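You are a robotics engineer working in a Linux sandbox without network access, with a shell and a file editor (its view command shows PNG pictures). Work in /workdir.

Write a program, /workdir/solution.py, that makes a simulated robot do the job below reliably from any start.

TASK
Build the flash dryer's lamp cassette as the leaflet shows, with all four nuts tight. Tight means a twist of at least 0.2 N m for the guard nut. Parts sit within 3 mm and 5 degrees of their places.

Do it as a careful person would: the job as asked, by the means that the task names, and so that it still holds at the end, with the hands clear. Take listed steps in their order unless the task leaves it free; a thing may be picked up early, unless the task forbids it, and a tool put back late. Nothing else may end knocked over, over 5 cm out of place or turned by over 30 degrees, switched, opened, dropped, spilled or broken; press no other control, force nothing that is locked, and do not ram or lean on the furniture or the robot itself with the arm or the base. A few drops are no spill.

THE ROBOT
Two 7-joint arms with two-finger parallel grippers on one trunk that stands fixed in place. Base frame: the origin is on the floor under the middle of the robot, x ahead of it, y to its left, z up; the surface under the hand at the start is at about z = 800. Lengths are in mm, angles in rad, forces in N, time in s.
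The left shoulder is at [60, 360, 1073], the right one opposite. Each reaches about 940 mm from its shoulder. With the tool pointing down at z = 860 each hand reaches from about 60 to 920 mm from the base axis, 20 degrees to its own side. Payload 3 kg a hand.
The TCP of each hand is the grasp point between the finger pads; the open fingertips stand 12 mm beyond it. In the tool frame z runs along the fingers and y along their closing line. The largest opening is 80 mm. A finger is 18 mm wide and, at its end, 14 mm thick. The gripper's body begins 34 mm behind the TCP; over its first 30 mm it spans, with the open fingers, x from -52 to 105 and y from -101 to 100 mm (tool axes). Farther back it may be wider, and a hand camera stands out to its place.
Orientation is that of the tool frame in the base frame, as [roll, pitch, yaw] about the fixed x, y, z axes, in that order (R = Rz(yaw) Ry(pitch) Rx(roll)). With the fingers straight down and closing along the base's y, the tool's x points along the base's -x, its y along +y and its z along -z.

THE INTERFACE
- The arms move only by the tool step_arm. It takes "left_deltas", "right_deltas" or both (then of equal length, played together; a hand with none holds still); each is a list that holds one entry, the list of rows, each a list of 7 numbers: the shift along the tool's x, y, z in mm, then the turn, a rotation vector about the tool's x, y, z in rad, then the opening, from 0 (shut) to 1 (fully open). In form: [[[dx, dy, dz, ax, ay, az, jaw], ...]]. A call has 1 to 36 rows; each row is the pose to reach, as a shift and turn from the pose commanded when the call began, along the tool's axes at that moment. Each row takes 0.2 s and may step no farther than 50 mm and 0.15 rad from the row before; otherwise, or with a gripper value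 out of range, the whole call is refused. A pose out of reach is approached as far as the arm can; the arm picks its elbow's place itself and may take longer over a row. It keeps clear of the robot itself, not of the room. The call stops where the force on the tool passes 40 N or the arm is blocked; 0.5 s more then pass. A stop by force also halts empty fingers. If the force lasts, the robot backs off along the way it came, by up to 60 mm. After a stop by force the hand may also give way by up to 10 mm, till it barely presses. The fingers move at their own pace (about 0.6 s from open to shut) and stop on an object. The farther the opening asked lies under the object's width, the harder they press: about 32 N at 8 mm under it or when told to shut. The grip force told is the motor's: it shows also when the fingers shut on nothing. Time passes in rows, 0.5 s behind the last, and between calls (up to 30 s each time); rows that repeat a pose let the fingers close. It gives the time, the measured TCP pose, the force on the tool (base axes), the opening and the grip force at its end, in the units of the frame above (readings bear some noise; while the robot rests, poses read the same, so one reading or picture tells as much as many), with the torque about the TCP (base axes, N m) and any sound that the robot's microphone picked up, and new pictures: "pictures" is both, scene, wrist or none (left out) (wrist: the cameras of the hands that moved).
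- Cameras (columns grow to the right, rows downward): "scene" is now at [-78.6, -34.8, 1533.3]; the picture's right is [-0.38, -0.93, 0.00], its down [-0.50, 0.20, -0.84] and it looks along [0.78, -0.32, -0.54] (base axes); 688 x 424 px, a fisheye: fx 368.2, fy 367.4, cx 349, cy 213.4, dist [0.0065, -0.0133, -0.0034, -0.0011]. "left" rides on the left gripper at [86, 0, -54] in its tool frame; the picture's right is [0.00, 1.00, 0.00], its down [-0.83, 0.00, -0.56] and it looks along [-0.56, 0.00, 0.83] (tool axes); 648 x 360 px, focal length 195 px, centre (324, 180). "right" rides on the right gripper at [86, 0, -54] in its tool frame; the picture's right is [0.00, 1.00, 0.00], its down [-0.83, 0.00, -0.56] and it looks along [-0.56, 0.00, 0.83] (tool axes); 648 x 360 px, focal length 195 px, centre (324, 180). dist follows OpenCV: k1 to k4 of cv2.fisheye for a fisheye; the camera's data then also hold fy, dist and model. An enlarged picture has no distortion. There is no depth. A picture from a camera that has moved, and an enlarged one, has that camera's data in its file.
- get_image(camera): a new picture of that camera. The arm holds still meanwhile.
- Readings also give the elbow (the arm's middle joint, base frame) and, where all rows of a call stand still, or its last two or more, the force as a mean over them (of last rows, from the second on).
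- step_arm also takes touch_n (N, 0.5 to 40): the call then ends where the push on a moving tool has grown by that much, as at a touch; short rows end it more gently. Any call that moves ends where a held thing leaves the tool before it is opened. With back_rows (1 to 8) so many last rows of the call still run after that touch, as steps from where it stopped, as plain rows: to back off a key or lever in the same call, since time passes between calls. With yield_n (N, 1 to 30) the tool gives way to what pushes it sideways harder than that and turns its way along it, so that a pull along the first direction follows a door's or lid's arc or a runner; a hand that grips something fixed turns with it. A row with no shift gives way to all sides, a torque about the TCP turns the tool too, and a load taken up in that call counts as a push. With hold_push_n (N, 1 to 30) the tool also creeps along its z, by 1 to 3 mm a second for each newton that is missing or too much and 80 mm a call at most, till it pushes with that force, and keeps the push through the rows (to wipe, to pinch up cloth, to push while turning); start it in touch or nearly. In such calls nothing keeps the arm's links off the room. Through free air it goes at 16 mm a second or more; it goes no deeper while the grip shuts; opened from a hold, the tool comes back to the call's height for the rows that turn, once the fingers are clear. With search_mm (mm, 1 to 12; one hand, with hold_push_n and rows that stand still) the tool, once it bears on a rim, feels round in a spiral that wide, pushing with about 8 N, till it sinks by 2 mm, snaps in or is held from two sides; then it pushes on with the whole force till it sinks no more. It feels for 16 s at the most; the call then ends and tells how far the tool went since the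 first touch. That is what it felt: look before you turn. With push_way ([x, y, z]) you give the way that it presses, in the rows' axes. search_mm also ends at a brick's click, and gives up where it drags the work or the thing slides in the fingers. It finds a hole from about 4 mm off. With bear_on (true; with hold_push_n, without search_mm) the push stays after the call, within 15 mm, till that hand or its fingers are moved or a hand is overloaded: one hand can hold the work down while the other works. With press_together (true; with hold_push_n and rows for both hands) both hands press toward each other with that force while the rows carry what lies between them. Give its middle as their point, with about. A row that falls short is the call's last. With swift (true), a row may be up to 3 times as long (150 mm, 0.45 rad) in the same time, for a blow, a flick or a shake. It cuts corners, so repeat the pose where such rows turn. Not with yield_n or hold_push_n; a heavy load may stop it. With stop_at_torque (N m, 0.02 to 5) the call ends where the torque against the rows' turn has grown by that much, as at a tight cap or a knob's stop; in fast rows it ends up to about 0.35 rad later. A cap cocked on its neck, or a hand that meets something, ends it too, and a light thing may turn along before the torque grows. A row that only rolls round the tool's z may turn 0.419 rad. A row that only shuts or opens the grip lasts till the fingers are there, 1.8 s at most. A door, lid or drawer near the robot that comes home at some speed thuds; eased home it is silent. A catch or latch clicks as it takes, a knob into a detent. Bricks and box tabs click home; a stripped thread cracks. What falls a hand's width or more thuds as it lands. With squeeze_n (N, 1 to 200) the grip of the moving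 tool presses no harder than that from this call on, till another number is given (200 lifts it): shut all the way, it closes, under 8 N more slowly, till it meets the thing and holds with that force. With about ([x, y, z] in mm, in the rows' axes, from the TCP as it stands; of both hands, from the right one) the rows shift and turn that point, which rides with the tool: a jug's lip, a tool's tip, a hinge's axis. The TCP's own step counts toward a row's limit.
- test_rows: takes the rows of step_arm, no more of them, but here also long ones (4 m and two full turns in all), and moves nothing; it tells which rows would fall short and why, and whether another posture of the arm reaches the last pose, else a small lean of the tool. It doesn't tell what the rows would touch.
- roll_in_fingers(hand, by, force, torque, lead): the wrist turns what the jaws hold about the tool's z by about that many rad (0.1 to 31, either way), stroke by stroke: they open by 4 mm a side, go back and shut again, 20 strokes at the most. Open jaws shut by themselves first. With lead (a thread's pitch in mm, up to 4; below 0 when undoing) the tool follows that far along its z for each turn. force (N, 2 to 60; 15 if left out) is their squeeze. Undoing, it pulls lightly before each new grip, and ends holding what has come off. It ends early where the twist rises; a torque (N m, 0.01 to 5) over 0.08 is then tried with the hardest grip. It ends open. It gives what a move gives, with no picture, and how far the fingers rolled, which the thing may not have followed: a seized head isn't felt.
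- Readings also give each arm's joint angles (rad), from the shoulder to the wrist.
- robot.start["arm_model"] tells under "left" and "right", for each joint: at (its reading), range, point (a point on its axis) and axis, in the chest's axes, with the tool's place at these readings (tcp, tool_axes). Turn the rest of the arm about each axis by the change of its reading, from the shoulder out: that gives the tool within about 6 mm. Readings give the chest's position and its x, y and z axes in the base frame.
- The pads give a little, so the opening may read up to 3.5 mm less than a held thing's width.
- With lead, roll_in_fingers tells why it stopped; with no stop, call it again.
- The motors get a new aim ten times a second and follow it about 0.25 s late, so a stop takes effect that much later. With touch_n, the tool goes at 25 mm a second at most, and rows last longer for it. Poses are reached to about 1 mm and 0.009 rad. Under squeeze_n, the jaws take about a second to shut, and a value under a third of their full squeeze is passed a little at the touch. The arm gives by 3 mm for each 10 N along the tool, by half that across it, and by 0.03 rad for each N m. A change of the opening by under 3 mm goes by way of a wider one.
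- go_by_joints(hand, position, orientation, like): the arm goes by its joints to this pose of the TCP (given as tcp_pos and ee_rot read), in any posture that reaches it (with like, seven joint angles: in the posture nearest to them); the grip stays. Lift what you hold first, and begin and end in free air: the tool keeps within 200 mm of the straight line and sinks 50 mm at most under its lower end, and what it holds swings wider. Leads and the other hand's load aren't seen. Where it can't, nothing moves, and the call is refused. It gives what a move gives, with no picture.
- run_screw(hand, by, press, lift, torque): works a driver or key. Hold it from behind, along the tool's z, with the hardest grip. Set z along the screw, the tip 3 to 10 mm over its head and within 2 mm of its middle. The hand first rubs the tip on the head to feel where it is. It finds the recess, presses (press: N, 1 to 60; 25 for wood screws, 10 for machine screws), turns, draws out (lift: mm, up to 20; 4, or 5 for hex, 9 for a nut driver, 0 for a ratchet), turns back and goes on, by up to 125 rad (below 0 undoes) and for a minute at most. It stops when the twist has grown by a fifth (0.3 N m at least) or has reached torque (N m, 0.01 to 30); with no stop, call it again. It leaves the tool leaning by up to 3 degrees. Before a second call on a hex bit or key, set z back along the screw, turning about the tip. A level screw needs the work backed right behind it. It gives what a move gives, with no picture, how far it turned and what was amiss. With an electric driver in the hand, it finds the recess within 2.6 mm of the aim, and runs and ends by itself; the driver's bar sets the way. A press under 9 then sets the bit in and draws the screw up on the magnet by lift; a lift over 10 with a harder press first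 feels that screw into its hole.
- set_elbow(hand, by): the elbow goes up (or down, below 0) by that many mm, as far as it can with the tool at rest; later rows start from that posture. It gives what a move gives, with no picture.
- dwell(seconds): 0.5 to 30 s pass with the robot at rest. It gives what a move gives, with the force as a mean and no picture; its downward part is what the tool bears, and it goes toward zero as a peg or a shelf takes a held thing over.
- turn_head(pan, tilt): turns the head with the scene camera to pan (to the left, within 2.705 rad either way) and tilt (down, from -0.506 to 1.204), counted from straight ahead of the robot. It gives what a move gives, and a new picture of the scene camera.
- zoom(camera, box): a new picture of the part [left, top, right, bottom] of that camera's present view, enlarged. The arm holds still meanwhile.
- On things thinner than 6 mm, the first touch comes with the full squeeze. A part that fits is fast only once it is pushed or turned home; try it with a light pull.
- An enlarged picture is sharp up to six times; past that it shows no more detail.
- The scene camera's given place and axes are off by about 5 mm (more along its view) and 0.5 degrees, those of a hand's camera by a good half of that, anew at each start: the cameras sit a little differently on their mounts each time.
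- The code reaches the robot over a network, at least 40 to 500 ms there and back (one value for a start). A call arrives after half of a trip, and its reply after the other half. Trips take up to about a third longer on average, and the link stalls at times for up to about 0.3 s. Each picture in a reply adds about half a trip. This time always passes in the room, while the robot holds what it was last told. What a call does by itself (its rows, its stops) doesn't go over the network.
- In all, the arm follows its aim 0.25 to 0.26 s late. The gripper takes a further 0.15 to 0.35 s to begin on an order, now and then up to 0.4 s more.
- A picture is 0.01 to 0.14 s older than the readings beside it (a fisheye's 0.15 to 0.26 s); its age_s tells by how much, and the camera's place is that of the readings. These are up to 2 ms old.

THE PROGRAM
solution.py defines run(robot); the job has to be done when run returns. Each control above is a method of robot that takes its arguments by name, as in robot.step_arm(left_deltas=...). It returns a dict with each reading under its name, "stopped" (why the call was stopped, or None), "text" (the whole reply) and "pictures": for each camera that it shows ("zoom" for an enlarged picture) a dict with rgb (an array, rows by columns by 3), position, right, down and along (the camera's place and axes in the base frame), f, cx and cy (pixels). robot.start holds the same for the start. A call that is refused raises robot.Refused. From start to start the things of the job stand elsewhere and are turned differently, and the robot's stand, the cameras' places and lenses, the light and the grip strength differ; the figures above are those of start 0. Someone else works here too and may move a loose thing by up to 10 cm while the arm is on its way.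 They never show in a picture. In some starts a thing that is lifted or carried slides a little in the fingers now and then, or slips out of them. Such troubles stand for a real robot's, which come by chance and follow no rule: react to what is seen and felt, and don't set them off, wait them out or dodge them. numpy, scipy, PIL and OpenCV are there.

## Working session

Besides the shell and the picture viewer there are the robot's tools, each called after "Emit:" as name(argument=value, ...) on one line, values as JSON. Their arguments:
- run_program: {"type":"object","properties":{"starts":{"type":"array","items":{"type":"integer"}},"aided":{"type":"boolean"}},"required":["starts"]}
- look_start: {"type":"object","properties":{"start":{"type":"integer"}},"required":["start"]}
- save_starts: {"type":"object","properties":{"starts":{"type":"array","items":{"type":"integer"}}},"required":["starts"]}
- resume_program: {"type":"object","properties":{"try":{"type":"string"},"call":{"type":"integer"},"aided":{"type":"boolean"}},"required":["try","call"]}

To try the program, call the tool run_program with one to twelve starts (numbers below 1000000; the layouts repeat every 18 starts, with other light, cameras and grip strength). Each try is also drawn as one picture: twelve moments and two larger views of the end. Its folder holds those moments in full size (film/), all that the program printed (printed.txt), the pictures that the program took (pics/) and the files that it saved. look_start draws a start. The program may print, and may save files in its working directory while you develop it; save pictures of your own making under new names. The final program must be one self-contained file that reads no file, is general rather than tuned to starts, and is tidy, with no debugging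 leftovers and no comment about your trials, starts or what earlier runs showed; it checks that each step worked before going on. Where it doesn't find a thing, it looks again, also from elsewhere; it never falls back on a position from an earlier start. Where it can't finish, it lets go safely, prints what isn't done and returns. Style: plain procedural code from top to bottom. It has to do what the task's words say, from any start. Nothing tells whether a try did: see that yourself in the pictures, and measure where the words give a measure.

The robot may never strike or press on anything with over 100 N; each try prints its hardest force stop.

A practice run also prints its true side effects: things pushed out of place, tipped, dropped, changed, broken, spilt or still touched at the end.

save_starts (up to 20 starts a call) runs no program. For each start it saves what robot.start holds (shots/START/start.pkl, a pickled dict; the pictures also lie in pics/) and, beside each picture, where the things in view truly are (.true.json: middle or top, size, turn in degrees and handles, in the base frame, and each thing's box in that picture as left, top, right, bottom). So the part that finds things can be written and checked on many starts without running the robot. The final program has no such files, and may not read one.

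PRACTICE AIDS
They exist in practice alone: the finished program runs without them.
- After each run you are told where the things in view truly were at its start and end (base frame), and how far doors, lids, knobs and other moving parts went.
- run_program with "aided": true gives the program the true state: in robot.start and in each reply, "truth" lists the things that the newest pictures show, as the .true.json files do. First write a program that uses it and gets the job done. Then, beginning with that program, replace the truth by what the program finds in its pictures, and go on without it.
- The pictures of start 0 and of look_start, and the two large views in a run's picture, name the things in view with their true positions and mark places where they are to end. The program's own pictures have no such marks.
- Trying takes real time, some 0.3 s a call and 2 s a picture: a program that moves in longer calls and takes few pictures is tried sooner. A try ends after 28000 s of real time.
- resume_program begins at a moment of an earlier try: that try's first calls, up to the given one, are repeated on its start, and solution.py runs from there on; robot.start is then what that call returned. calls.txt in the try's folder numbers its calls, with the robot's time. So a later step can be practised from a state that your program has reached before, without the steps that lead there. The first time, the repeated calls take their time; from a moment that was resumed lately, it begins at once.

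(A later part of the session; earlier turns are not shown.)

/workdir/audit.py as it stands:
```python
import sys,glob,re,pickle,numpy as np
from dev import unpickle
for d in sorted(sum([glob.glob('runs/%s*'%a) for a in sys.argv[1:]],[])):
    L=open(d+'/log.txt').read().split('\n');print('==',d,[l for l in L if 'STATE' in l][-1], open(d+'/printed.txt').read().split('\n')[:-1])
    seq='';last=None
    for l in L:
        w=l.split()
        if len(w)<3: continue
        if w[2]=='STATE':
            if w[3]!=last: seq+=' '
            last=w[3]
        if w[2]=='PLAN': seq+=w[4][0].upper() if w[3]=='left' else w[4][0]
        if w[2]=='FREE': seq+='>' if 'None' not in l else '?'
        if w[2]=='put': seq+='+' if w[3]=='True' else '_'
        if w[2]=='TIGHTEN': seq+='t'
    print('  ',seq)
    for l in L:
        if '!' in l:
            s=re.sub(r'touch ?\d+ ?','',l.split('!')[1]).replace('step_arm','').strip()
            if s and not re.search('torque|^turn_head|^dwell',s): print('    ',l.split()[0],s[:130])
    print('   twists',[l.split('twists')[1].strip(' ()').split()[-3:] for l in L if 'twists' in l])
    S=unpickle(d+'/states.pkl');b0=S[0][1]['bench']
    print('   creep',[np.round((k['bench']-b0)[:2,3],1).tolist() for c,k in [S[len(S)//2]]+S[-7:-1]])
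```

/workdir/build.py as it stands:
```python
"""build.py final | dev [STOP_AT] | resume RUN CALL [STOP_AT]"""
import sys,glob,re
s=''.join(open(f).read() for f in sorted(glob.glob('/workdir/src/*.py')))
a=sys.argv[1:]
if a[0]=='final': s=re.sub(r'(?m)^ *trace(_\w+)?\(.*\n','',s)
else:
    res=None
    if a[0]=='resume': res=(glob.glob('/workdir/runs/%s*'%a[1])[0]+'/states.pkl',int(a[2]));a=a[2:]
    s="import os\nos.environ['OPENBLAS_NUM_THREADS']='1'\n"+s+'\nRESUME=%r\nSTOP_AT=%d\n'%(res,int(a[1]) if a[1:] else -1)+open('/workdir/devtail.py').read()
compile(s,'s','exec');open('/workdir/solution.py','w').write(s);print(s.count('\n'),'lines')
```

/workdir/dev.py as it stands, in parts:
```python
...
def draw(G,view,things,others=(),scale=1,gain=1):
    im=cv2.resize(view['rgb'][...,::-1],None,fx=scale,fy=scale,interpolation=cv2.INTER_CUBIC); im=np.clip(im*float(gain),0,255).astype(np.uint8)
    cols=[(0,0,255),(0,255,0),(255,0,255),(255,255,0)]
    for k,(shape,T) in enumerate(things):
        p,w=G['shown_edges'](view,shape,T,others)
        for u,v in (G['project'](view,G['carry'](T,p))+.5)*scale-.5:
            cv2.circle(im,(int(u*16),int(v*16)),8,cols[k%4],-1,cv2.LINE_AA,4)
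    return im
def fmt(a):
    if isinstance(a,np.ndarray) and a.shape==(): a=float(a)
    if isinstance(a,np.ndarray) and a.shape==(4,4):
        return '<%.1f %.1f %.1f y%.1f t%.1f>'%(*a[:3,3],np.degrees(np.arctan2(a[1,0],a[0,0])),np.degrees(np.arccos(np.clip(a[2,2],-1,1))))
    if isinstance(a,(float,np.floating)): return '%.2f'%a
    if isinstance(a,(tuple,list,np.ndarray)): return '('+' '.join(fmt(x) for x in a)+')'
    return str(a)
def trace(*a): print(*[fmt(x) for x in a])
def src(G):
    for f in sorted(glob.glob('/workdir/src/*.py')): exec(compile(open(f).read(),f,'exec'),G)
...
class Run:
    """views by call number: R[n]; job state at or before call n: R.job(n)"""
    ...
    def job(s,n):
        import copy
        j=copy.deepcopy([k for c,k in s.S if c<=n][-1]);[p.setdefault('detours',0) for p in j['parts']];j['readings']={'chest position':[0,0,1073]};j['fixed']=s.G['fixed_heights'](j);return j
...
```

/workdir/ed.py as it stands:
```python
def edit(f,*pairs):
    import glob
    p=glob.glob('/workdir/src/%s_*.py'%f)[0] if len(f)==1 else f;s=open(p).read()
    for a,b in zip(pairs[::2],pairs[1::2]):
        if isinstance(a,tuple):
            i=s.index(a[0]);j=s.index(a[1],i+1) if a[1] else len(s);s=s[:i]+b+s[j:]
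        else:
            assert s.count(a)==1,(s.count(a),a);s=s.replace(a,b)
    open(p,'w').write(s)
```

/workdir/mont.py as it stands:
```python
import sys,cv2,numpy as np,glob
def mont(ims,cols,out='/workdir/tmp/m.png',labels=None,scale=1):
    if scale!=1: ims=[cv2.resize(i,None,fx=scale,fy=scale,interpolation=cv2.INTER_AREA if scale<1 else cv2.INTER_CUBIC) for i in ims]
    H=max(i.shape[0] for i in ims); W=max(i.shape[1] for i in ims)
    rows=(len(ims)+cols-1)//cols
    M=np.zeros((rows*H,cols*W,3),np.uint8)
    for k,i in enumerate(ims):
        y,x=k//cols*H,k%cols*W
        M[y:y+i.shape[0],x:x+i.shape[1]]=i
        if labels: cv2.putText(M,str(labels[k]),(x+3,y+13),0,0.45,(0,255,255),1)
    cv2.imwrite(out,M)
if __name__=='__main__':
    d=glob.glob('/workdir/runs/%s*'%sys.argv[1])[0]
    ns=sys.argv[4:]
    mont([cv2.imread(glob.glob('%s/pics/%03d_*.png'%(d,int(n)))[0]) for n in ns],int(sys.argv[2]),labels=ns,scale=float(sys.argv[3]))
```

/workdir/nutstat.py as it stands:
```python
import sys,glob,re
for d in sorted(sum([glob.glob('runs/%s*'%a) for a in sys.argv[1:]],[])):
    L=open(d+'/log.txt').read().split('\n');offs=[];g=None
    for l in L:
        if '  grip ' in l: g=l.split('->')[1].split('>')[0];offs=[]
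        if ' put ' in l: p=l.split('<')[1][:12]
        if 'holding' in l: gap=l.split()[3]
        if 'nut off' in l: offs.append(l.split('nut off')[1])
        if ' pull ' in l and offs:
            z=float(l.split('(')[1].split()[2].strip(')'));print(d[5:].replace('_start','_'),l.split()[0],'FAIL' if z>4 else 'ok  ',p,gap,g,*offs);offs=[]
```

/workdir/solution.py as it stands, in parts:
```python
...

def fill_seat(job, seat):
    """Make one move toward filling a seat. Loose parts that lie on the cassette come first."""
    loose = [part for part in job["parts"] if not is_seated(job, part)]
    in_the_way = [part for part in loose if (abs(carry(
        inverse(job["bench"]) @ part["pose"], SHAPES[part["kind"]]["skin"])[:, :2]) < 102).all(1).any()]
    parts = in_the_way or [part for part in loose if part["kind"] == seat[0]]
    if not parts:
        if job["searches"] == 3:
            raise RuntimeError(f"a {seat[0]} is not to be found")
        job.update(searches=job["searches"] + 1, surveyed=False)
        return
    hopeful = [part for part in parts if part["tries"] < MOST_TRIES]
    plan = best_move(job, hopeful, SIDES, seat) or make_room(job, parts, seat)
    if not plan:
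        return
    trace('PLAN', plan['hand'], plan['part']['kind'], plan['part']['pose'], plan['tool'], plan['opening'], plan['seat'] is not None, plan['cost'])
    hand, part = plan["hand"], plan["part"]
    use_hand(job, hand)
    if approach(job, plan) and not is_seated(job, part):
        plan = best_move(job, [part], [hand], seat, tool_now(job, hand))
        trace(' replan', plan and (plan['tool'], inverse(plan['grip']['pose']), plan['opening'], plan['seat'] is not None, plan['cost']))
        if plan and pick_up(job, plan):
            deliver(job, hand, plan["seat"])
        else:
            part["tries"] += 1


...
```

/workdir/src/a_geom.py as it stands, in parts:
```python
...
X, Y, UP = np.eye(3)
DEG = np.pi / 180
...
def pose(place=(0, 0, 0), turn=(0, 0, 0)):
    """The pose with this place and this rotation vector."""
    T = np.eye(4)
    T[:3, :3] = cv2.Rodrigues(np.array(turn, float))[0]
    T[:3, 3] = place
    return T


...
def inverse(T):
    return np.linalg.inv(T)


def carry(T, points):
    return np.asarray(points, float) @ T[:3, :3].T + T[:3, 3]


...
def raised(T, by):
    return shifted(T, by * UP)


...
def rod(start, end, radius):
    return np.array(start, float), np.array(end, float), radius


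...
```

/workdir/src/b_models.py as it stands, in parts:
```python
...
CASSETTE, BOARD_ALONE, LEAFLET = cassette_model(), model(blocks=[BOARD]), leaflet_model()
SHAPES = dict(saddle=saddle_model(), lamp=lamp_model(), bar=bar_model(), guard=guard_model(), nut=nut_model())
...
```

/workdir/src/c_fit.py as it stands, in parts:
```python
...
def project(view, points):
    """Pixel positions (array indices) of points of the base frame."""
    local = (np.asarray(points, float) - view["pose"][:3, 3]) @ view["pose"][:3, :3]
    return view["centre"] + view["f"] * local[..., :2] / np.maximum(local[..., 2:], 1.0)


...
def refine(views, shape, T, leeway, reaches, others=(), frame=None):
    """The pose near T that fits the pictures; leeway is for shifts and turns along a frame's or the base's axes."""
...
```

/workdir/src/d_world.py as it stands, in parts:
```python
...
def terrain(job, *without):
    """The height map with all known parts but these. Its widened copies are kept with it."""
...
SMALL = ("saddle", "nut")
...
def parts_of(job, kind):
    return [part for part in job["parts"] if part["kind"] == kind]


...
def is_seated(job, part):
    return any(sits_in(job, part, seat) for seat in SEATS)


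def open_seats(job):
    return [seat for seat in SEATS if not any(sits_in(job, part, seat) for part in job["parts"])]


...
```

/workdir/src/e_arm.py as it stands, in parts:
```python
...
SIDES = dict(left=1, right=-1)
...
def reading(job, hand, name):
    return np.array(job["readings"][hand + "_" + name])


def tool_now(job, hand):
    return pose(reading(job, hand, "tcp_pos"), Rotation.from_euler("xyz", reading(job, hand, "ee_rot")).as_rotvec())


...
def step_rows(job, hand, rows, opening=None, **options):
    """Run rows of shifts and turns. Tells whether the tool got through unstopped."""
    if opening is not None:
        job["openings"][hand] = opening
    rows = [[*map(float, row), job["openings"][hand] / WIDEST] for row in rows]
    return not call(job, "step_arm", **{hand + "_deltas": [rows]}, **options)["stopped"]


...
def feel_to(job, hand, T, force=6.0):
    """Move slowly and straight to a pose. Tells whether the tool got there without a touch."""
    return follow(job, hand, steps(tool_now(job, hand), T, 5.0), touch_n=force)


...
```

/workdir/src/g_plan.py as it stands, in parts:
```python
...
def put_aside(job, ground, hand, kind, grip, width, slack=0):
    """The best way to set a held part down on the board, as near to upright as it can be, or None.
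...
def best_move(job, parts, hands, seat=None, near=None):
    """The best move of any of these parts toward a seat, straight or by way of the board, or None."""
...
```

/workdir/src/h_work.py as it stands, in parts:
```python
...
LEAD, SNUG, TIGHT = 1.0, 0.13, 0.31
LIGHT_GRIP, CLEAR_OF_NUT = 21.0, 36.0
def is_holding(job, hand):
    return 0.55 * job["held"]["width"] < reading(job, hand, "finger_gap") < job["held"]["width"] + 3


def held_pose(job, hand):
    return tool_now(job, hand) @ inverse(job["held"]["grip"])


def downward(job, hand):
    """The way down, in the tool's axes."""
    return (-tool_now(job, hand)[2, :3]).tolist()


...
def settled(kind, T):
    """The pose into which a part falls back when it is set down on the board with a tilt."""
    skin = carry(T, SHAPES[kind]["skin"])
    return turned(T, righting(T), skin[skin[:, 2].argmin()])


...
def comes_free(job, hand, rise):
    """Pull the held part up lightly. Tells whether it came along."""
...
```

Emit:
run_program(starts=[0], aided=true)

```text
start 0: the program ran to its end; ended at 119 s after 46 calls; force stops 0; side effects: none; picture: runs/023_start0/film.png
truly, at the start (base frame, mm): lamp saddle middle [613.0, 317.0, 824.0], turned 0.0 degrees; lamp saddle middle [877.0, 242.0, 812.0], turned -93.0 degrees; lamp saddle middle [519.0, -24.0, 824.0], turned -120.0 degrees; lamp saddle middle [851.0, -9.0, 824.0], turned 154.0 degrees; lamp saddle middle [522.0, 82.0, 824.0], turned 53.0 degrees; lamp saddle middle [684.0, 380.0, 812.0], turned -10.0 degrees; lamp saddle middle [887.0, 296.0, 812.0], turned -88.0 degrees; lamp saddle middle [758.0, 376.0, 812.0], turned 96.0 degrees; quartz lamp middle [716.0, 230.0, 829.0], turned -90.0 degrees; quartz lamp middle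 [754.0, 230.0, 829.0], turned -90.0 degrees; quartz lamp middle [792.0, 230.0, 829.0], turned -90.0 degrees; quartz lamp middle [774.0, 103.0, 818.0], turned 180.0 degrees; keeper bar middle [547.0, 230.0, 825.0], turned -90.0 degrees; keeper bar middle [547.0, -290.0, 825.0], turned -90.0 degrees; lamp guard middle [745.0, -290.0, 822.0], turned -90.0 degrees; guard nut middle [866.0, -134.0, 811.0], turned -68.0 degrees
truly, at the end (base frame, mm): lamp saddle middle [613.0, 317.0, 824.0], turned 0.0 degrees; lamp saddle middle [877.0, 242.0, 812.0], turned -93.0 degrees; lamp saddle middle [519.0, -24.0, 824.0], turned -120.0 degrees; lamp saddle middle [851.0, -9.0, 824.0], turned 154.0 degrees; lamp saddle middle [522.0, 82.0, 824.0], turned 53.0 degrees; lamp saddle middle [684.0, 380.0, 812.0], turned -10.0 degrees; lamp saddle middle [887.0, 296.0, 812.0], turned -88.0 degrees; lamp saddle middle [758.0, 376.0, 812.0], turned 96.0 degrees; quartz lamp middle [716.0, 230.0, 829.0], turned -90.0 degrees; quartz lamp middle [754.0, 230.0, 829.0], turned -90.0 degrees; quartz lamp middle [792.0, 230.0, 829.0], turned -90.0 degrees; quartz lamp middle [774.0, 103.0, 818.0], turned 180.0 degrees; keeper bar middle [547.0, 230.0, 825.0], turned -90.0 degrees; keeper bar middle [547.0, -290.0, 825.0], turned -90.0 degrees; lamp guard middle [745.0, -290.0, 822.0], turned -90.0 degrees; guard nut middle [866.0, -134.0, 811.0], turned -68.0 degrees
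not done: 8 saddle(s) not in place
not done: 4 lamp(s) not in place
not done: 2 bar(s) not in place
not done: 1 guard(s) not in place
not done: 4 nut(s) not in place
0 of 4 nuts are tight
```

```bash
cd /workdir && grep " X \|since" runs/023*/log.txt | cut -c1-260
```

```text
(no output)
```

```bash
cd /workdir && awk '$1>=37' runs/023*/log.txt | grep -v "there? [sglb]" | cut -c1-200 | tail -22; sed -i 's/^    fill_seat(job, seat)$/    for _ in range(4): fill_seat(job, seat)/' solution.py; tail -2 solution.py
```

```text
39 87    there? nut <518.3 -76.7 819.1 y-0.4 t3.2> 0.96 91 1.00
39 87    there? nut <647.6 -453.9 807.6 y0.3 t3.2> 0.90 162 1.00
39 87    there? nut <575.0 -469.3 807.6 y0.1 t2.9> 0.91 92 1.00
39 87    there? nut <865.4 -132.4 809.9 y79.1 t20.7> 0.87 72 0.87
39 87 PLAN right nut <575.0 -469.3 807.6 y0.1 t2.9> <574.7 -469.2 814.1 y-149.9 t177.1> 40.00 True 0.52
40 109   travel right <574.7 -469.2 914.1 y-149.9 t177.1> at (1079 1042 987 932) q (-0.43 0.16 0.22 2.34 -0.06 0.60 -0.68) (185 -396 1372)
41 109   refit nut <575.0 -469.3 807.6 y0.1 t2.9> -> <573.5 -469.4 805.5 y0.1 t2.1> 33.00
41 109   rests <573.1 -470.1 807.1 y0.1 t0.0> True False 32.33
41 109    there? nut <573.1 -470.1 807.1 y0.1 t0.0> 0.95 73 1.00
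42 112   travel right <572.7 -470.0 869.1 y-149.9 t177.1> at (913 913 881 869 869) q (-0.43 0.25 0.21 2.35 -0.09 0.50 -0.68) (211 -411 1359)
43 112   refit nut <573.1 -470.1 807.1 y0.1 t0.0> -> <573.1 -469.7 806.3 y0.2 t2.1> 3.49
43 112   rests <573.1 -470.1 807.1 y0.2 t0.0> True False 5.82
43 112    there? nut <573.1 -470.1 807.1 y0.2 t0.0> 0.16 75 0.00
43 112    there? nut <555.2 -465.2 811.6 y106.2 t56.6> 0.23 57 0.00
45 118   travel right <380.0 -640.0 1080.0 y180.0 t180.0> at (870 912 975 1038 1080) q (-0.72 -0.38 0.00 2.45 -0.00 1.07 -0.72) (29.20 -334 1396)
    globals()['insert'] = my_insert
    for _ in range(4): fill_seat(job, seat)
```

Emit:
run_program(starts=[0], aided=true)

```text
start 0: the program ran to its end; ended at 352 s after 179 calls; force stops 0; side effects: none; picture: runs/024_start0/film.png
truly, at the start (base frame, mm): lamp saddle middle [613.0, 317.0, 824.0], turned 0.0 degrees; lamp saddle middle [877.0, 242.0, 812.0], turned -93.0 degrees; lamp saddle middle [519.0, -24.0, 824.0], turned -120.0 degrees; lamp saddle middle [851.0, -9.0, 824.0], turned 154.0 degrees; lamp saddle middle [522.0, 82.0, 824.0], turned 53.0 degrees; lamp saddle middle [684.0, 380.0, 812.0], turned -10.0 degrees; lamp saddle middle [887.0, 296.0, 812.0], turned -88.0 degrees; lamp saddle middle [758.0, 376.0, 812.0], turned 96.0 degrees; quartz lamp middle [716.0, 230.0, 829.0], turned -90.0 degrees; quartz lamp middle [754.0, 230.0, 829.0], turned -90.0 degrees; quartz lamp middle [792.0, 230.0, 829.0], turned -90.0 degrees; quartz lamp middle [774.0, 103.0, 818.0], turned 180.0 degrees; keeper bar middle [547.0, 230.0, 825.0], turned -90.0 degrees; keeper bar middle [547.0, -290.0, 825.0], turned -90.0 degrees; lamp guard middle [745.0, -290.0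, 822.0], turned -90.0 degrees; guard nut middle [866.0, -134.0, 811.0], turned -68.0 degrees
truly, at the end (base frame, mm): lamp saddle middle [613.0, 318.0, 824.0], turned 0.0 degrees; lamp saddle middle [877.0, 242.0, 812.0], turned -93.0 degrees; lamp saddle middle [519.0, -23.0, 824.0], turned -120.0 degrees; lamp saddle middle [851.0, -8.0, 824.0], turned 154.0 degrees; lamp saddle middle [522.0, 83.0, 824.0], turned 53.0 degrees; lamp saddle middle [684.0, 380.0, 812.0], turned -10.0 degrees; lamp saddle middle [887.0, 296.0, 812.0], turned -88.0 degrees; lamp saddle middle [758.0, 376.0, 812.0], turned 96.0 degrees; quartz lamp middle [715.0, 231.0, 829.0], turned -90.0 degrees; quartz lamp middle [753.0, 231.0, 829.0], turned -90.0 degrees; quartz lamp middle [791.0, 231.0, 829.0], turned -90.0 degrees; quartz lamp middle [774.0, 103.0, 819.0], turned 180.0 degrees; keeper bar middle [547.0, 231.0, 825.0], turned -90.0 degrees; keeper bar middle [547.0, -289.0, 825.0], turned -90.0 degrees; lamp guard middle [745.0, -289.0, 822.0], turned -90.0 degrees; guard nut middle [866.0, -134.0, 811.0], turned -69.0 degrees
stopped: done
not done: 8 saddle(s) not in place
not done: 4 lamp(s) not in place
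not done: 2 bar(s) not in place
not done: 1 guard(s) not in place
not done: 4 nut(s) not in place
0 of 4 nuts are tight
```

```bash
cd /workdir && grep " X \|since" runs/024*/log.txt | cut -c1-260
```

```text
55 131 X 0 0 touch (0.30 -0.77 5.78) (0.10 -0.70 -0.90)
57 133 X free after touch False
58 136 X 0 0 turned (1.27 -0.01 5.42) (-6.80 -0.80 2.30)
60 139 X free after turn False
62 143 X undo 120 True
67 148 X 1 1.00 touch (-0.79 0.95 5.92) (0.10 -2.40 0.30)
69 150 X free after touch True
70 152 X 1 1.00 touch (-0.98 0.94 6.01) (0.40 0.20 0.00)
71 159     ! step_arm the right tool went since the first touch: [0.2, -0.8, -0.1] stopped in row 2 (right hand): it sank and bears again, or is held from two sides; the commanded pose is now the measured one
71 159 X 1 1.00 search (-0.19 0.24 5.81) (-1.00 0.10 0.20)
71 159 X stopped in row 2 (right hand): it sank and bears again, or is held from two sides; the commanded pose is now the measured one
73 162 X free after search False
74 165 X 1 1.00 turned (2.49 -1.07 5.36) (-5.20 0.50 2.40)
76 167 X free after turn False
78 171 X undo 120 True
83 177 X 2 2.00 touch (0.77 -2.27 7.47) (-0.30 -0.20 -0.70)
84 178 X free after touch True
85 179 X 2 2.00 touch (0.87 -2.07 7.17) (0.10 -0.70 -0.60)
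86 185     ! step_arm the right tool went since the first touch: [0.0, 0.9, -1.0] stopped in row 2 (right hand): it sank and bears again, or is held from two sides; the commanded pose is now the measured one
86 185 X 2 2.00 search (0.87 -0.97 6.17) (1.50 -0.40 0.40)
86 185 X stopped in row 2 (right hand): it sank and bears again, or is held from two sides; the commanded pose is now the measured one
88 188 X free after search False
89 192 X 2 2.00 turned (-0.26 -0.46 5.87) (1.50 -2.40 2.90)
91 194 X free after turn False
93 199 X undo 120 True
98 205 X 3 2.00 touch (0.78 1.01 6.12) (0.60 -0.90 -0.30)
100 207 X free after touch False
101 211 X 3 2.00 turned (1.60 -0.32 6.03) (3.90 0.00 2.70)
103 214 X free after turn False
105 218 X undo 120 True
110 224 X 4 2.50 touch (-2.80 -0.49 7.17) (0.20 0.50 1.30)
111 225 X free after touch True
112 226 X 4 2.50 touch (-2.80 0.01 7.27) (0.20 -0.30 0.20)
113 234     ! step_arm the right tool went since the first touch: [2.2, 1.1, -1.0] stopped in row 2 (right hand): it sank and bears again, or is held from two sides; the commanded pose is now the measured one
113 234 X 4 2.50 search (-0.69 1.34 6.18) (2.50 0.70 1.20)
113 234 X stopped in row 2 (right hand): it sank and bears again, or is held from two sides; the commanded pose is now the measured one
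115 237 X free after search False
116 240 X 4 2.50 turned (3.48 -1.45 5.78) (1.30 -2.90 3.90)
118 243 X free after turn False
121 249 X undo 120 False
123 252 X undo 30 True
128 258 X 5 2.50 touch (2.33 -0.44 7.18) (0.20 -0.10 0.00)
129 259 X free after touch True
130 260 X 5 2.50 touch (2.33 -0.44 7.28) (-0.10 0.00 0.80)
131 265     ! step_arm the right tool went since the first touch: [-0.9, -1.1, -0.9] stopped in row 2 (right hand): it sank and bears again, or is held from two sides; the commanded pose is now the measured one
131 265 X 5 2.50 search (1.44 -1.63 6.38) (0.10 -0.10 0.50)
131 265 X stopped in row 2 (right hand): it sank and bears again, or is held from two sides; the commanded pose is now the measured one
133 268 X free after search True
134 269 X 5 2.50 touch (0.94 -1.73 6.28) (0.60 -0.80 -0.40)
135 273 X 5 2.50 turned (-0.14 -1.10 5.89) (5.60 -1.90 1.40)
137 275 X free after turn False
139 280 X undo 120 True
144 285 X 6 3 touch (-1.40 3.35 7.17) (-0.70 0.00 0.30)
145 286 X free after touch True
146 288 X 6 3 touch (-1.10 3.36 7.28) (-0.20 -0.20 -0.10)
147 294     ! step_arm the right tool went since the first touch: [1.7, -2.8, -1.1] stopped in row 2 (right hand): it sank and bears again, or is held from two sides; the commanded pose is now the measured one
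147 294 X 6 3 search (0.56 0.47 6.09) (-0.30 0.70 0.00)
147 294 X stopped in row 2 (right hand): it sank and bears again, or is held from two sides; the commanded pose is now the measured one
149 297 X free after search True
150 298 X 6 3 touch (0.35 0.47 6.19) (0.70 0.20 -0.10)
151 302 X 6 3 turned (3.07 -0.79 5.69) (4.50 -1.10 3.00)
153 304 X free after turn False
156 310 X undo 120 True
161 316 X 7 3 touch (-1.32 -3.84 7.12) (0.80 0.60 0.10)
162 317 X free after touch True
163 318 X 7 3 touch (-0.32 -2.74 7.22) (-0.10 -0.80 1.40)
164 324     ! step_arm the right tool went since the first touch: [0.4, 1.5, -1.0] stopped in row 2 (right hand): it sank and bears again, or is held from two sides; the commanded pose is now the measured one
164 324 X 7 3 search (0.27 -1.25 6.02) (-0.70 -0.50 0.80)
164 324 X stopped in row 2 (right hand): it sank and bears again, or is held from two sides; the commanded pose is now the measured one
166 326 X free after search True
167 328 X 7 3 touch (0.67 -1.35 6.02) (-0.10 -0.50 -0.10)
168 332 X 7 3 turned (0.73 -1.22 5.62) (5.60 -2.40 3.60)
170 334 X free after turn False
173 340 X undo 120 False
175 343 X undo 30 True
```

```bash
cd /workdir && cat > t33.py <<'E'
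from dev import *
src(globals())
ims=[]
for run,n in (('022_start34',528),('022_start34',591),('022_start23',492),('022_start19',479)):
    R=Run(globals(),run); job=R.job(n)
    n=min((k for k in R.V if k-1 in R.V and k+1 not in R.V),key=lambda k:abs(k-n));v=R[n];tool=v['tool']
    T=tool@pose((0,0,6.5),np.pi*Y)
    T2=refine([v],SHAPES['nut'],T,(2,.5,2,.01,.03,.01),(2,1.5,1,.6),(),tool)
    trace(n,inverse(tool)@T2,v['gap'])
    c=project(v,T2[:3,3])*3
    im=draw(globals(),v,[(SHAPES['nut'],T2),(CASSETTE,job['bench'])],scale=3,gain=1.3)
    ims.append(cv2.getRectSubPix(im,(700,600),(float(c[0]),float(c[1]-40))))
mont(ims,2,scale=1)
E
python3 t33.py
```

```text
528 <-0.6 -0.1 7.1 y180.0 t179.1> 25.70
591 <-0.8 -0.0 8.2 y-180.0 t179.2> 24.60
492 <-0.9 -0.0 7.4 y180.0 t179.2> 26.60
478 <0.2 0.1 6.4 y180.0 t179.0> 24.70
```

View /workdir/tmp/m.png

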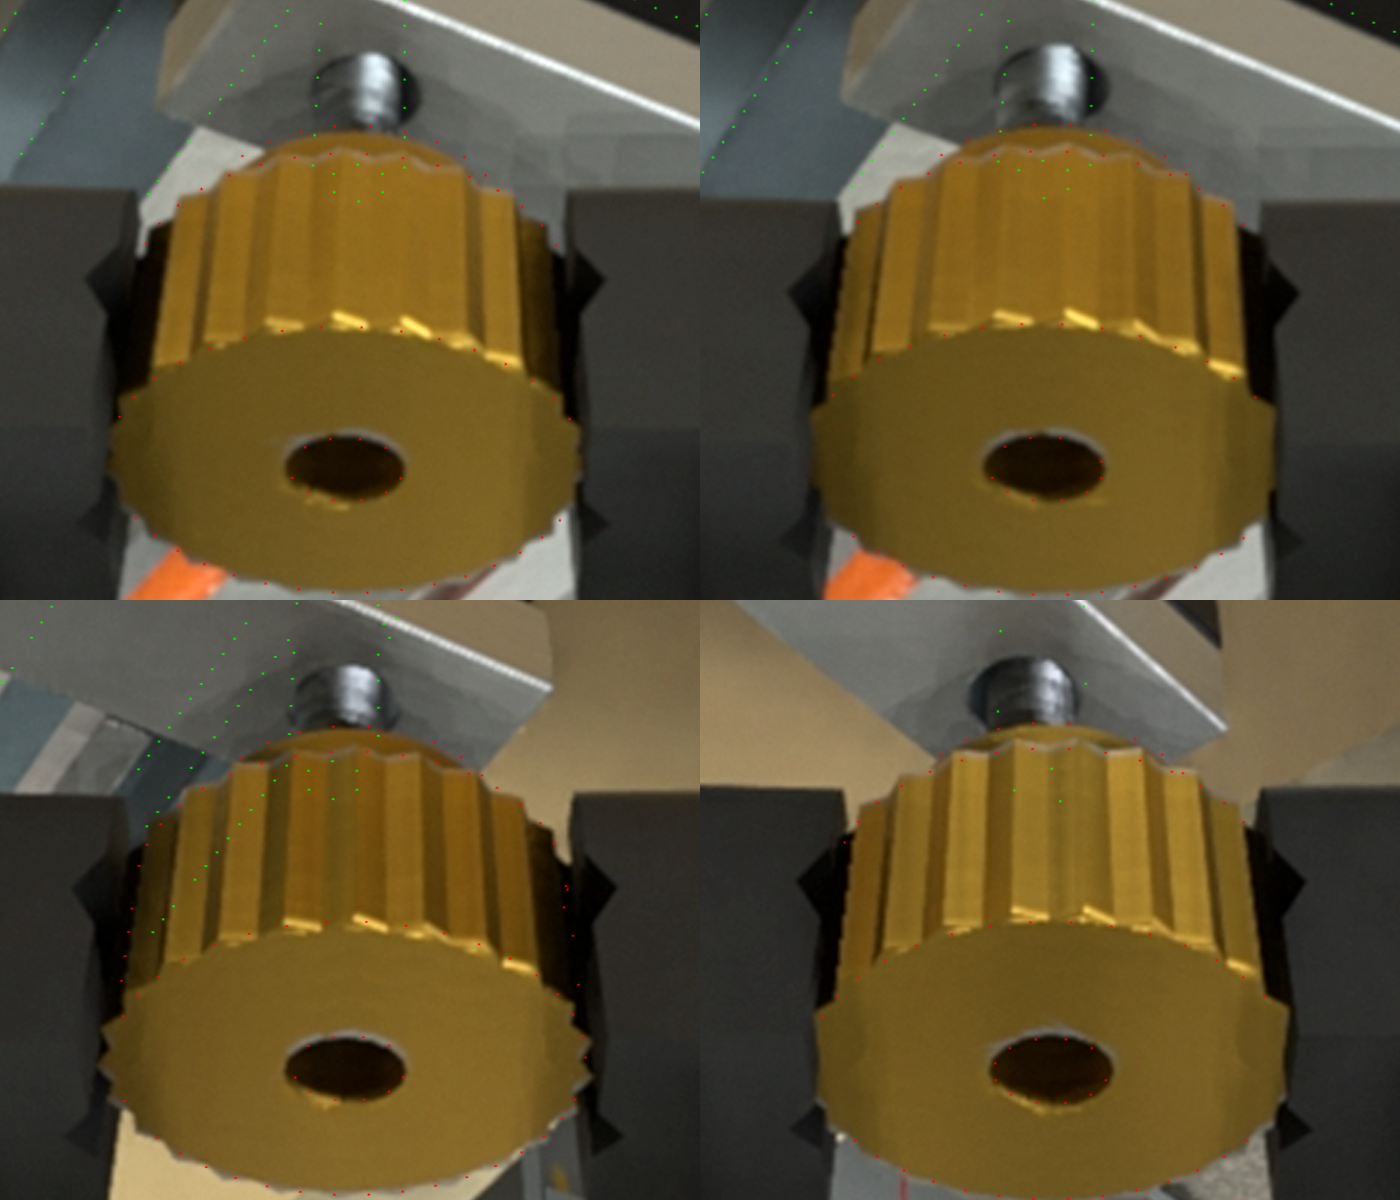

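```bash
cd /workdir && for r in 022_start23 022_start34 022_start20; do grep -B1 -A1 "twists" runs/$r/log.txt | grep -v "^--" | sed 's/<.*>//' | cut -c1-130; done
```

```text
775 1362   stroke True 5.06  (0.02 -0.03 -0.07) (0.20 0.40 0.00) 12.50
789 1381   twists (0.11 0.04 0.03 -0.06 0.06 0.18 0.23 0.22 0.37 0.49)
789 1381   stroke True 0.68  (0.15 -0.04 0.49) (-5.40 2.50 2.40) 24.90
833 1483   stroke True 0.59  (-0.07 0.01 0.03) (-1.00 0.20 0.10) 11.20
852 1504   twists (0.16 0.22 0.21 0.20 0.22 0.10 0.12 0.06 0.04 0.01 -0.03 0.25 0.24 0.36 0.37)
852 1504   stroke True 1.05  (0.00 -0.15 0.37) (2.30 -0.40 0.20) 24.60
894 1593   stroke True 1.61  (0.10 -0.09 -0.08) (-1.30 -0.10 0.40) 12.70
903 1604   twists (0.15 0.26 0.27 0.40 0.43)
903 1604   stroke True 0.33  (-0.03 -0.01 0.43) (-1.90 2.60 0.40) 25.40
945 1693   stroke True 0.65  (-0.03 -0.02 0.15) (-0.60 2.30 0.60) 11.20
962 1713   twists (0.29 0.22 0.18 0.20 0.16 0.05 0.10 0.07 -0.05 -0.12 0.28 0.41 0.33)
962 1713   stroke True 0.90  (-0.11 0.08 0.33) (1.40 -4.20 -0.80) 24.50
720 1244   stroke True 5.06  (0.04 -0.02 0.03) (1.30 0.90 0.20) 40.20
729 1256   twists (0.18 0.17 0.30 0.34 0.43)
729 1256   stroke True 0.34  (0.16 -0.10 0.43) (-0.80 0.30 2.80) 41.20
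766 1336   stroke True 5.07  (0.08 -0.11 -0.03) (-1.50 0.70 1.10) 40.20
775 1349   twists (0.16 0.21 0.19 0.33 0.42)
775 1349   stroke True 0.33  (-0.12 -0.05 0.42) (-0.70 3.90 -3.40) 41.70
817 1435   stroke True 0.14  (-0.15 -0.08 0.03) (0.40 -0.40 1.10) 37.50
832 1452   twists (0.04 0.05 0.17 0.08 0.07 -0.05 -0.12 0.15 0.37 0.23 0.35)
832 1452   stroke True 0.76  (-0.33 0.15 0.35) (0.20 -0.50 -0.20) 41.50
874 1540   stroke True 0.32  (-0.07 0.02 -0.13) (-0.70 -0.30 1.30) 35.80
885 1554   twists (0.06 0.06 -0.07 -0.15 0.37 0.39 0.49)
885 1554   stroke True 0.47  (-0.37 0.08 0.49) (0.90 0.90 0.80) 41.20
587 1034   stroke True 0.33  (-0.17 -0.12 -0.14) (-1.50 0.50 -0.20) 21.30
599 1048   twists (0.21 -0.01 0.07 0.01 0.08 0.32 0.38 0.63)
599 1048   stroke True 0.55  (0.08 0.00 0.63) (1.20 1.80 0.60) 38.20
636 1128   stroke True 5.06  (-0.12 0.05 0.08) (-4.00 0.10 0.90) 20.00
650 1148   twists (0.18 0.16 0.14 -0.08 -0.04 -0.04 0.14 0.28 0.29 0.42)
650 1148   stroke True 0.69  (-0.03 -0.03 0.42) (0.00 -0.40 -3.10) 37.50
692 1233   stroke True 0.10  (-0.14 -0.10 0.09) (0.20 -0.60 1.40) 20.20
700 1243   twists (-0.08 0.25 0.40 0.33)
700 1243   stroke True 0.26  (-0.02 0.13 0.33) (0.30 1.50 0.00) 38.40
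797 1474   stroke True 0.98  (-0.01 -0.17 0.02) (-0.20 1.30 -0.10) 21.10
805 1484   twists (-0.12 0.38 0.34 0.40)
805 1484   stroke True 0.27  (0.15 0.05 0.40) (0.70 3.80 0.30) 38.20
```

```bash
cd /workdir && cat > e1.py <<'E'
from ed import edit
edit('b',
'''    rims = ((8, 13, 40), (-3, 13, 40), (-8, 9.5, 28), (8, 3.2, 12), (-8, 3.2, 12))''',
'''    rims = ((8, 12.85, 40), (-3, 12.85, 40), (-8, 9.4, 28), (8, 3.3, 12), (-8, 3.3, 12))''',
'rod(-3 * UP, 8 * UP, 13), rod(-8 * UP, -3 * UP, 9.5)','rod(-3 * UP, 8 * UP, 12.85), rod(-8 * UP, -3 * UP, 9.4)')
edit('g',
'''    The hand may lack slack mm of room.
''','''    A part left on its side is best taken up again with its top toward the robot. The hand may lack slack mm of room.
''',
('''    ups = turns[:, 2, :3]''','''    turns[:, 2, 3] ='''),
'''    tips = np.arccos(np.minimum(abs(turns[:, 2, :3]).max(1), 1))
    costs = np.choose(1 - np.round(turns[:, 2, 2]).astype(int), (0, 9 + 3 * turns[:, 0, 2], 16))
    steady = tips < (26 if kind in SMALL else 4) * DEG
    turns, costs = turns[steady], (costs + (tips / (20 * DEG)) ** 2)[steady]
''')
edit('h',
'''def slide_home(''','''def feel_round(job, hand, push, radius):
    """Press the held part down, and move it in a spiral till it sinks in."""
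    step_rows(job, hand, [np.zeros(6)] * 2, hold_push_n=push, search_mm=radius, push_way=downward(job, hand))


def slide_home(''',
'''        step_rows(job, hand, [np.zeros(6)] * 2, hold_push_n=8, search_mm=2.5, push_way=downward(job, hand))''',
'''        feel_round(job, hand, 8, 3)''',
('def turn_nut','def best_stroke'),'''def turn_nut(job, hand, stud, angle, pace, **options):
    """Turn the hand clockwise about a stud, sinking with the thread. Tells whether nothing stopped it.

    Only an upright tool, rolling round its own axis, can keep a fast pace.
    """
    now = tool_now(job, hand)
    axis = UP
    if now[2, 2] > -0.999 or pace <= SLOW_PACE:
        axis, pace, options["about"] = -now[2, :3], min(pace, SLOW_PACE), carry(inverse(now), stud).tolist()
    angles = np.linspace(0, angle, int(abs(angle) / pace) + 2)[1:]
    return step_rows(job, hand, [[*(axis * a * LEAD / (2 * np.pi)), *(axis * a)] for a in angles], **options)


def start_nut(job, hand, place):
    """Set the held nut on its stud, feel for the thread and turn it in. Tells whether it holds."""
    low = raised(place, 2) @ job["held"]["grip"]
    if feel_to(job, hand, low) or not is_holding(job, hand):
        return False
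    trace('  nut off', (held_pose(job, hand) - place)[:3, 3], reading(job, hand, 'contact_force'))
    if comes_free(job, hand, 6):
        feel_to(job, hand, low)
        feel_round(job, hand, 4, 3.5)
    turn_nut(job, hand, held_pose(job, hand)[:3, 3], 120 * DEG, SLOW_PACE, hold_push_n=4, push_way=downward(job, hand))
    trace('  nut off', (held_pose(job, hand) - place)[:3, 3], reading(job, hand, 'contact_force'))
    return is_holding(job, hand) and not comes_free(job, hand, 14)


''',
'LEAD, SNUG, TIGHT = 1.0, 0.13, 0.31\n','LEAD, SNUG, TIGHT = 1.0, 0.13, 0.31\nSLOW_PACE, FAST_PACE = 0.14, 0.4\n',
'angle, 0.4, stop_at','angle, FAST_PACE, stop_at','-done, 0.4)','-done, FAST_PACE)',
'SHUT if snug else LIGHT_GRIP, squeeze_n=200)','SHUT if snug else LIGHT_GRIP, squeeze_n=200 if snug else 22)')
E
python3 e1.py; cat > t34.py <<'E'
from dev import *
src(globals())
import time
R=Run(globals(),'022_start23')
def chain(job,p,seat):
    out=[]
    for k in range(6):
        plan=best_move(job,[p],SIDES,seat)
        if not plan: out.append('none');break
        if plan['seat'] is not None: out.append('seat %.1f'%plan['cost']);break
        put=put_aside(job,terrain(job,p),plan['hand'],p['kind'],plan['grip']['pose'],plan['grip']['width'],1)
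        p['pose']=settled(p['kind'],put['place']);p['detours']+=1;out.append(plan['hand'][0]+fmt(put['place']))
    return out
job=R.job(607);p=[p for p in parts_of(job,'nut') if p['pose'][0,3]>850][0]
print(chain(job,p,open_seats(job)[0]))
for kind,n in (('nut',607),('saddle',60)):
  job=R.job(n);p=[p for p in parts_of(job,kind) if not is_seated(job,p)][0]
  for tip in ((90,0,0),(0,90,0),(180,0,0)):
    for yaw in (0,100,200,290):
        if kind=='nut' and (tip[1] or tip[0]==180 and yaw): continue
        p.update(pose=pose((660,40,824.5 if tip[0]==90 or kind=='saddle' and tip[0] else 822 if kind=='saddle' else 820),yaw*DEG*UP)@pose(turn=np.array(tip)*DEG),detours=0);t=time.time()
        print(kind,tip,yaw,chain(job,p,open_seats(job)[0]),'%.1f s'%(time.time()-t))
E
python3 t34.py
```

```text
['r<564.9 123.2 825.5 y180.0 t95.0>', 'r<564.9 123.2 822.7 y45.0 t20.0>', 'seat 0.0']
nut (90, 0, 0) 0 ['r<564.9 123.2 824.8 y180.0 t90.0>', 'r<564.9 123.2 822.7 y45.0 t20.0>', 'seat 0.0'] 1.6 s
nut (90, 0, 0) 100 ['r<564.9 123.2 824.8 y-0.0 t90.0>', 'r<564.9 123.2 822.7 y45.0 t20.0>', 'seat 0.0'] 2.8 s
nut (90, 0, 0) 200 ['r<564.9 123.2 823.2 y45.0 t25.0>', 'seat 0.0'] 1.0 s
nut (90, 0, 0) 290 ['r<609.9 43.2 822.7 y105.0 t20.0>', 'seat 0.0'] 2.3 s
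nut (180, 0, 0) 0 ['l<564.9 123.2 826.8 y180.0 t110.0>', 'r<564.9 123.2 822.7 y45.0 t20.0>', 'seat 0.0'] 3.1 s
saddle (90, 0, 0) 0 ['r<609.0 44.7 827.4 y-165.0 t20.0>', 'seat 0.0'] 2.2 s
saddle (90, 0, 0) 100 ['l<609.0 44.7 828.0 y75.0 t25.0>', 'seat 1.4'] 2.3 s
saddle (90, 0, 0) 200 ['r<609.0 44.7 827.4 y135.0 t20.0>', 'seat 0.0'] 1.9 s
saddle (90, 0, 0) 290 ['r<609.0 44.7 827.4 y135.0 t20.0>', 'seat 0.0'] 2.0 s
saddle (0, 90, 0) 0 ['r<609.0 44.7 827.1 y105.0 t25.0>', 'seat 0.0'] 2.0 s
saddle (0, 90, 0) 100 ['r<609.0 44.7 827.1 y-15.0 t25.0>', 'seat 0.0'] 2.1 s
saddle (0, 90, 0) 200 ['r<609.0 44.7 826.7 y105.0 t20.0>', 'seat 0.0'] 2.1 s
saddle (0, 90, 0) 290 ['r<609.0 44.7 827.1 y105.0 t25.0>', 'seat 0.0'] 2.2 s
saddle (180, 0, 0) 0 ['r<609.0 44.7 828.0 y75.0 t115.0>', 'r<609.0 44.7 828.0 y135.0 t25.0>', 'seat 0.0'] 5.8 s
saddle (180, 0, 0) 100 ['r<609.0 44.7 826.1 y165.0 t115.0>', 'r<609.0 44.7 827.1 y-15.0 t25.0>', 'seat 0.0'] 6.4 s
saddle (180, 0, 0) 200 ['r<609.0 44.7 826.1 y165.0 t115.0>', 'r<609.0 44.7 827.1 y-15.0 t25.0>', 'seat 0.0'] 6.2 s
saddle (180, 0, 0) 290 ['r<609.0 44.7 828.0 y75.0 t115.0>', 'r<609.0 44.7 828.0 y135.0 t25.0>', 'seat 0.0'] 5.5 s
```

```bash
cd /workdir
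python3 build.py dev
```

```text
2028 lines
```

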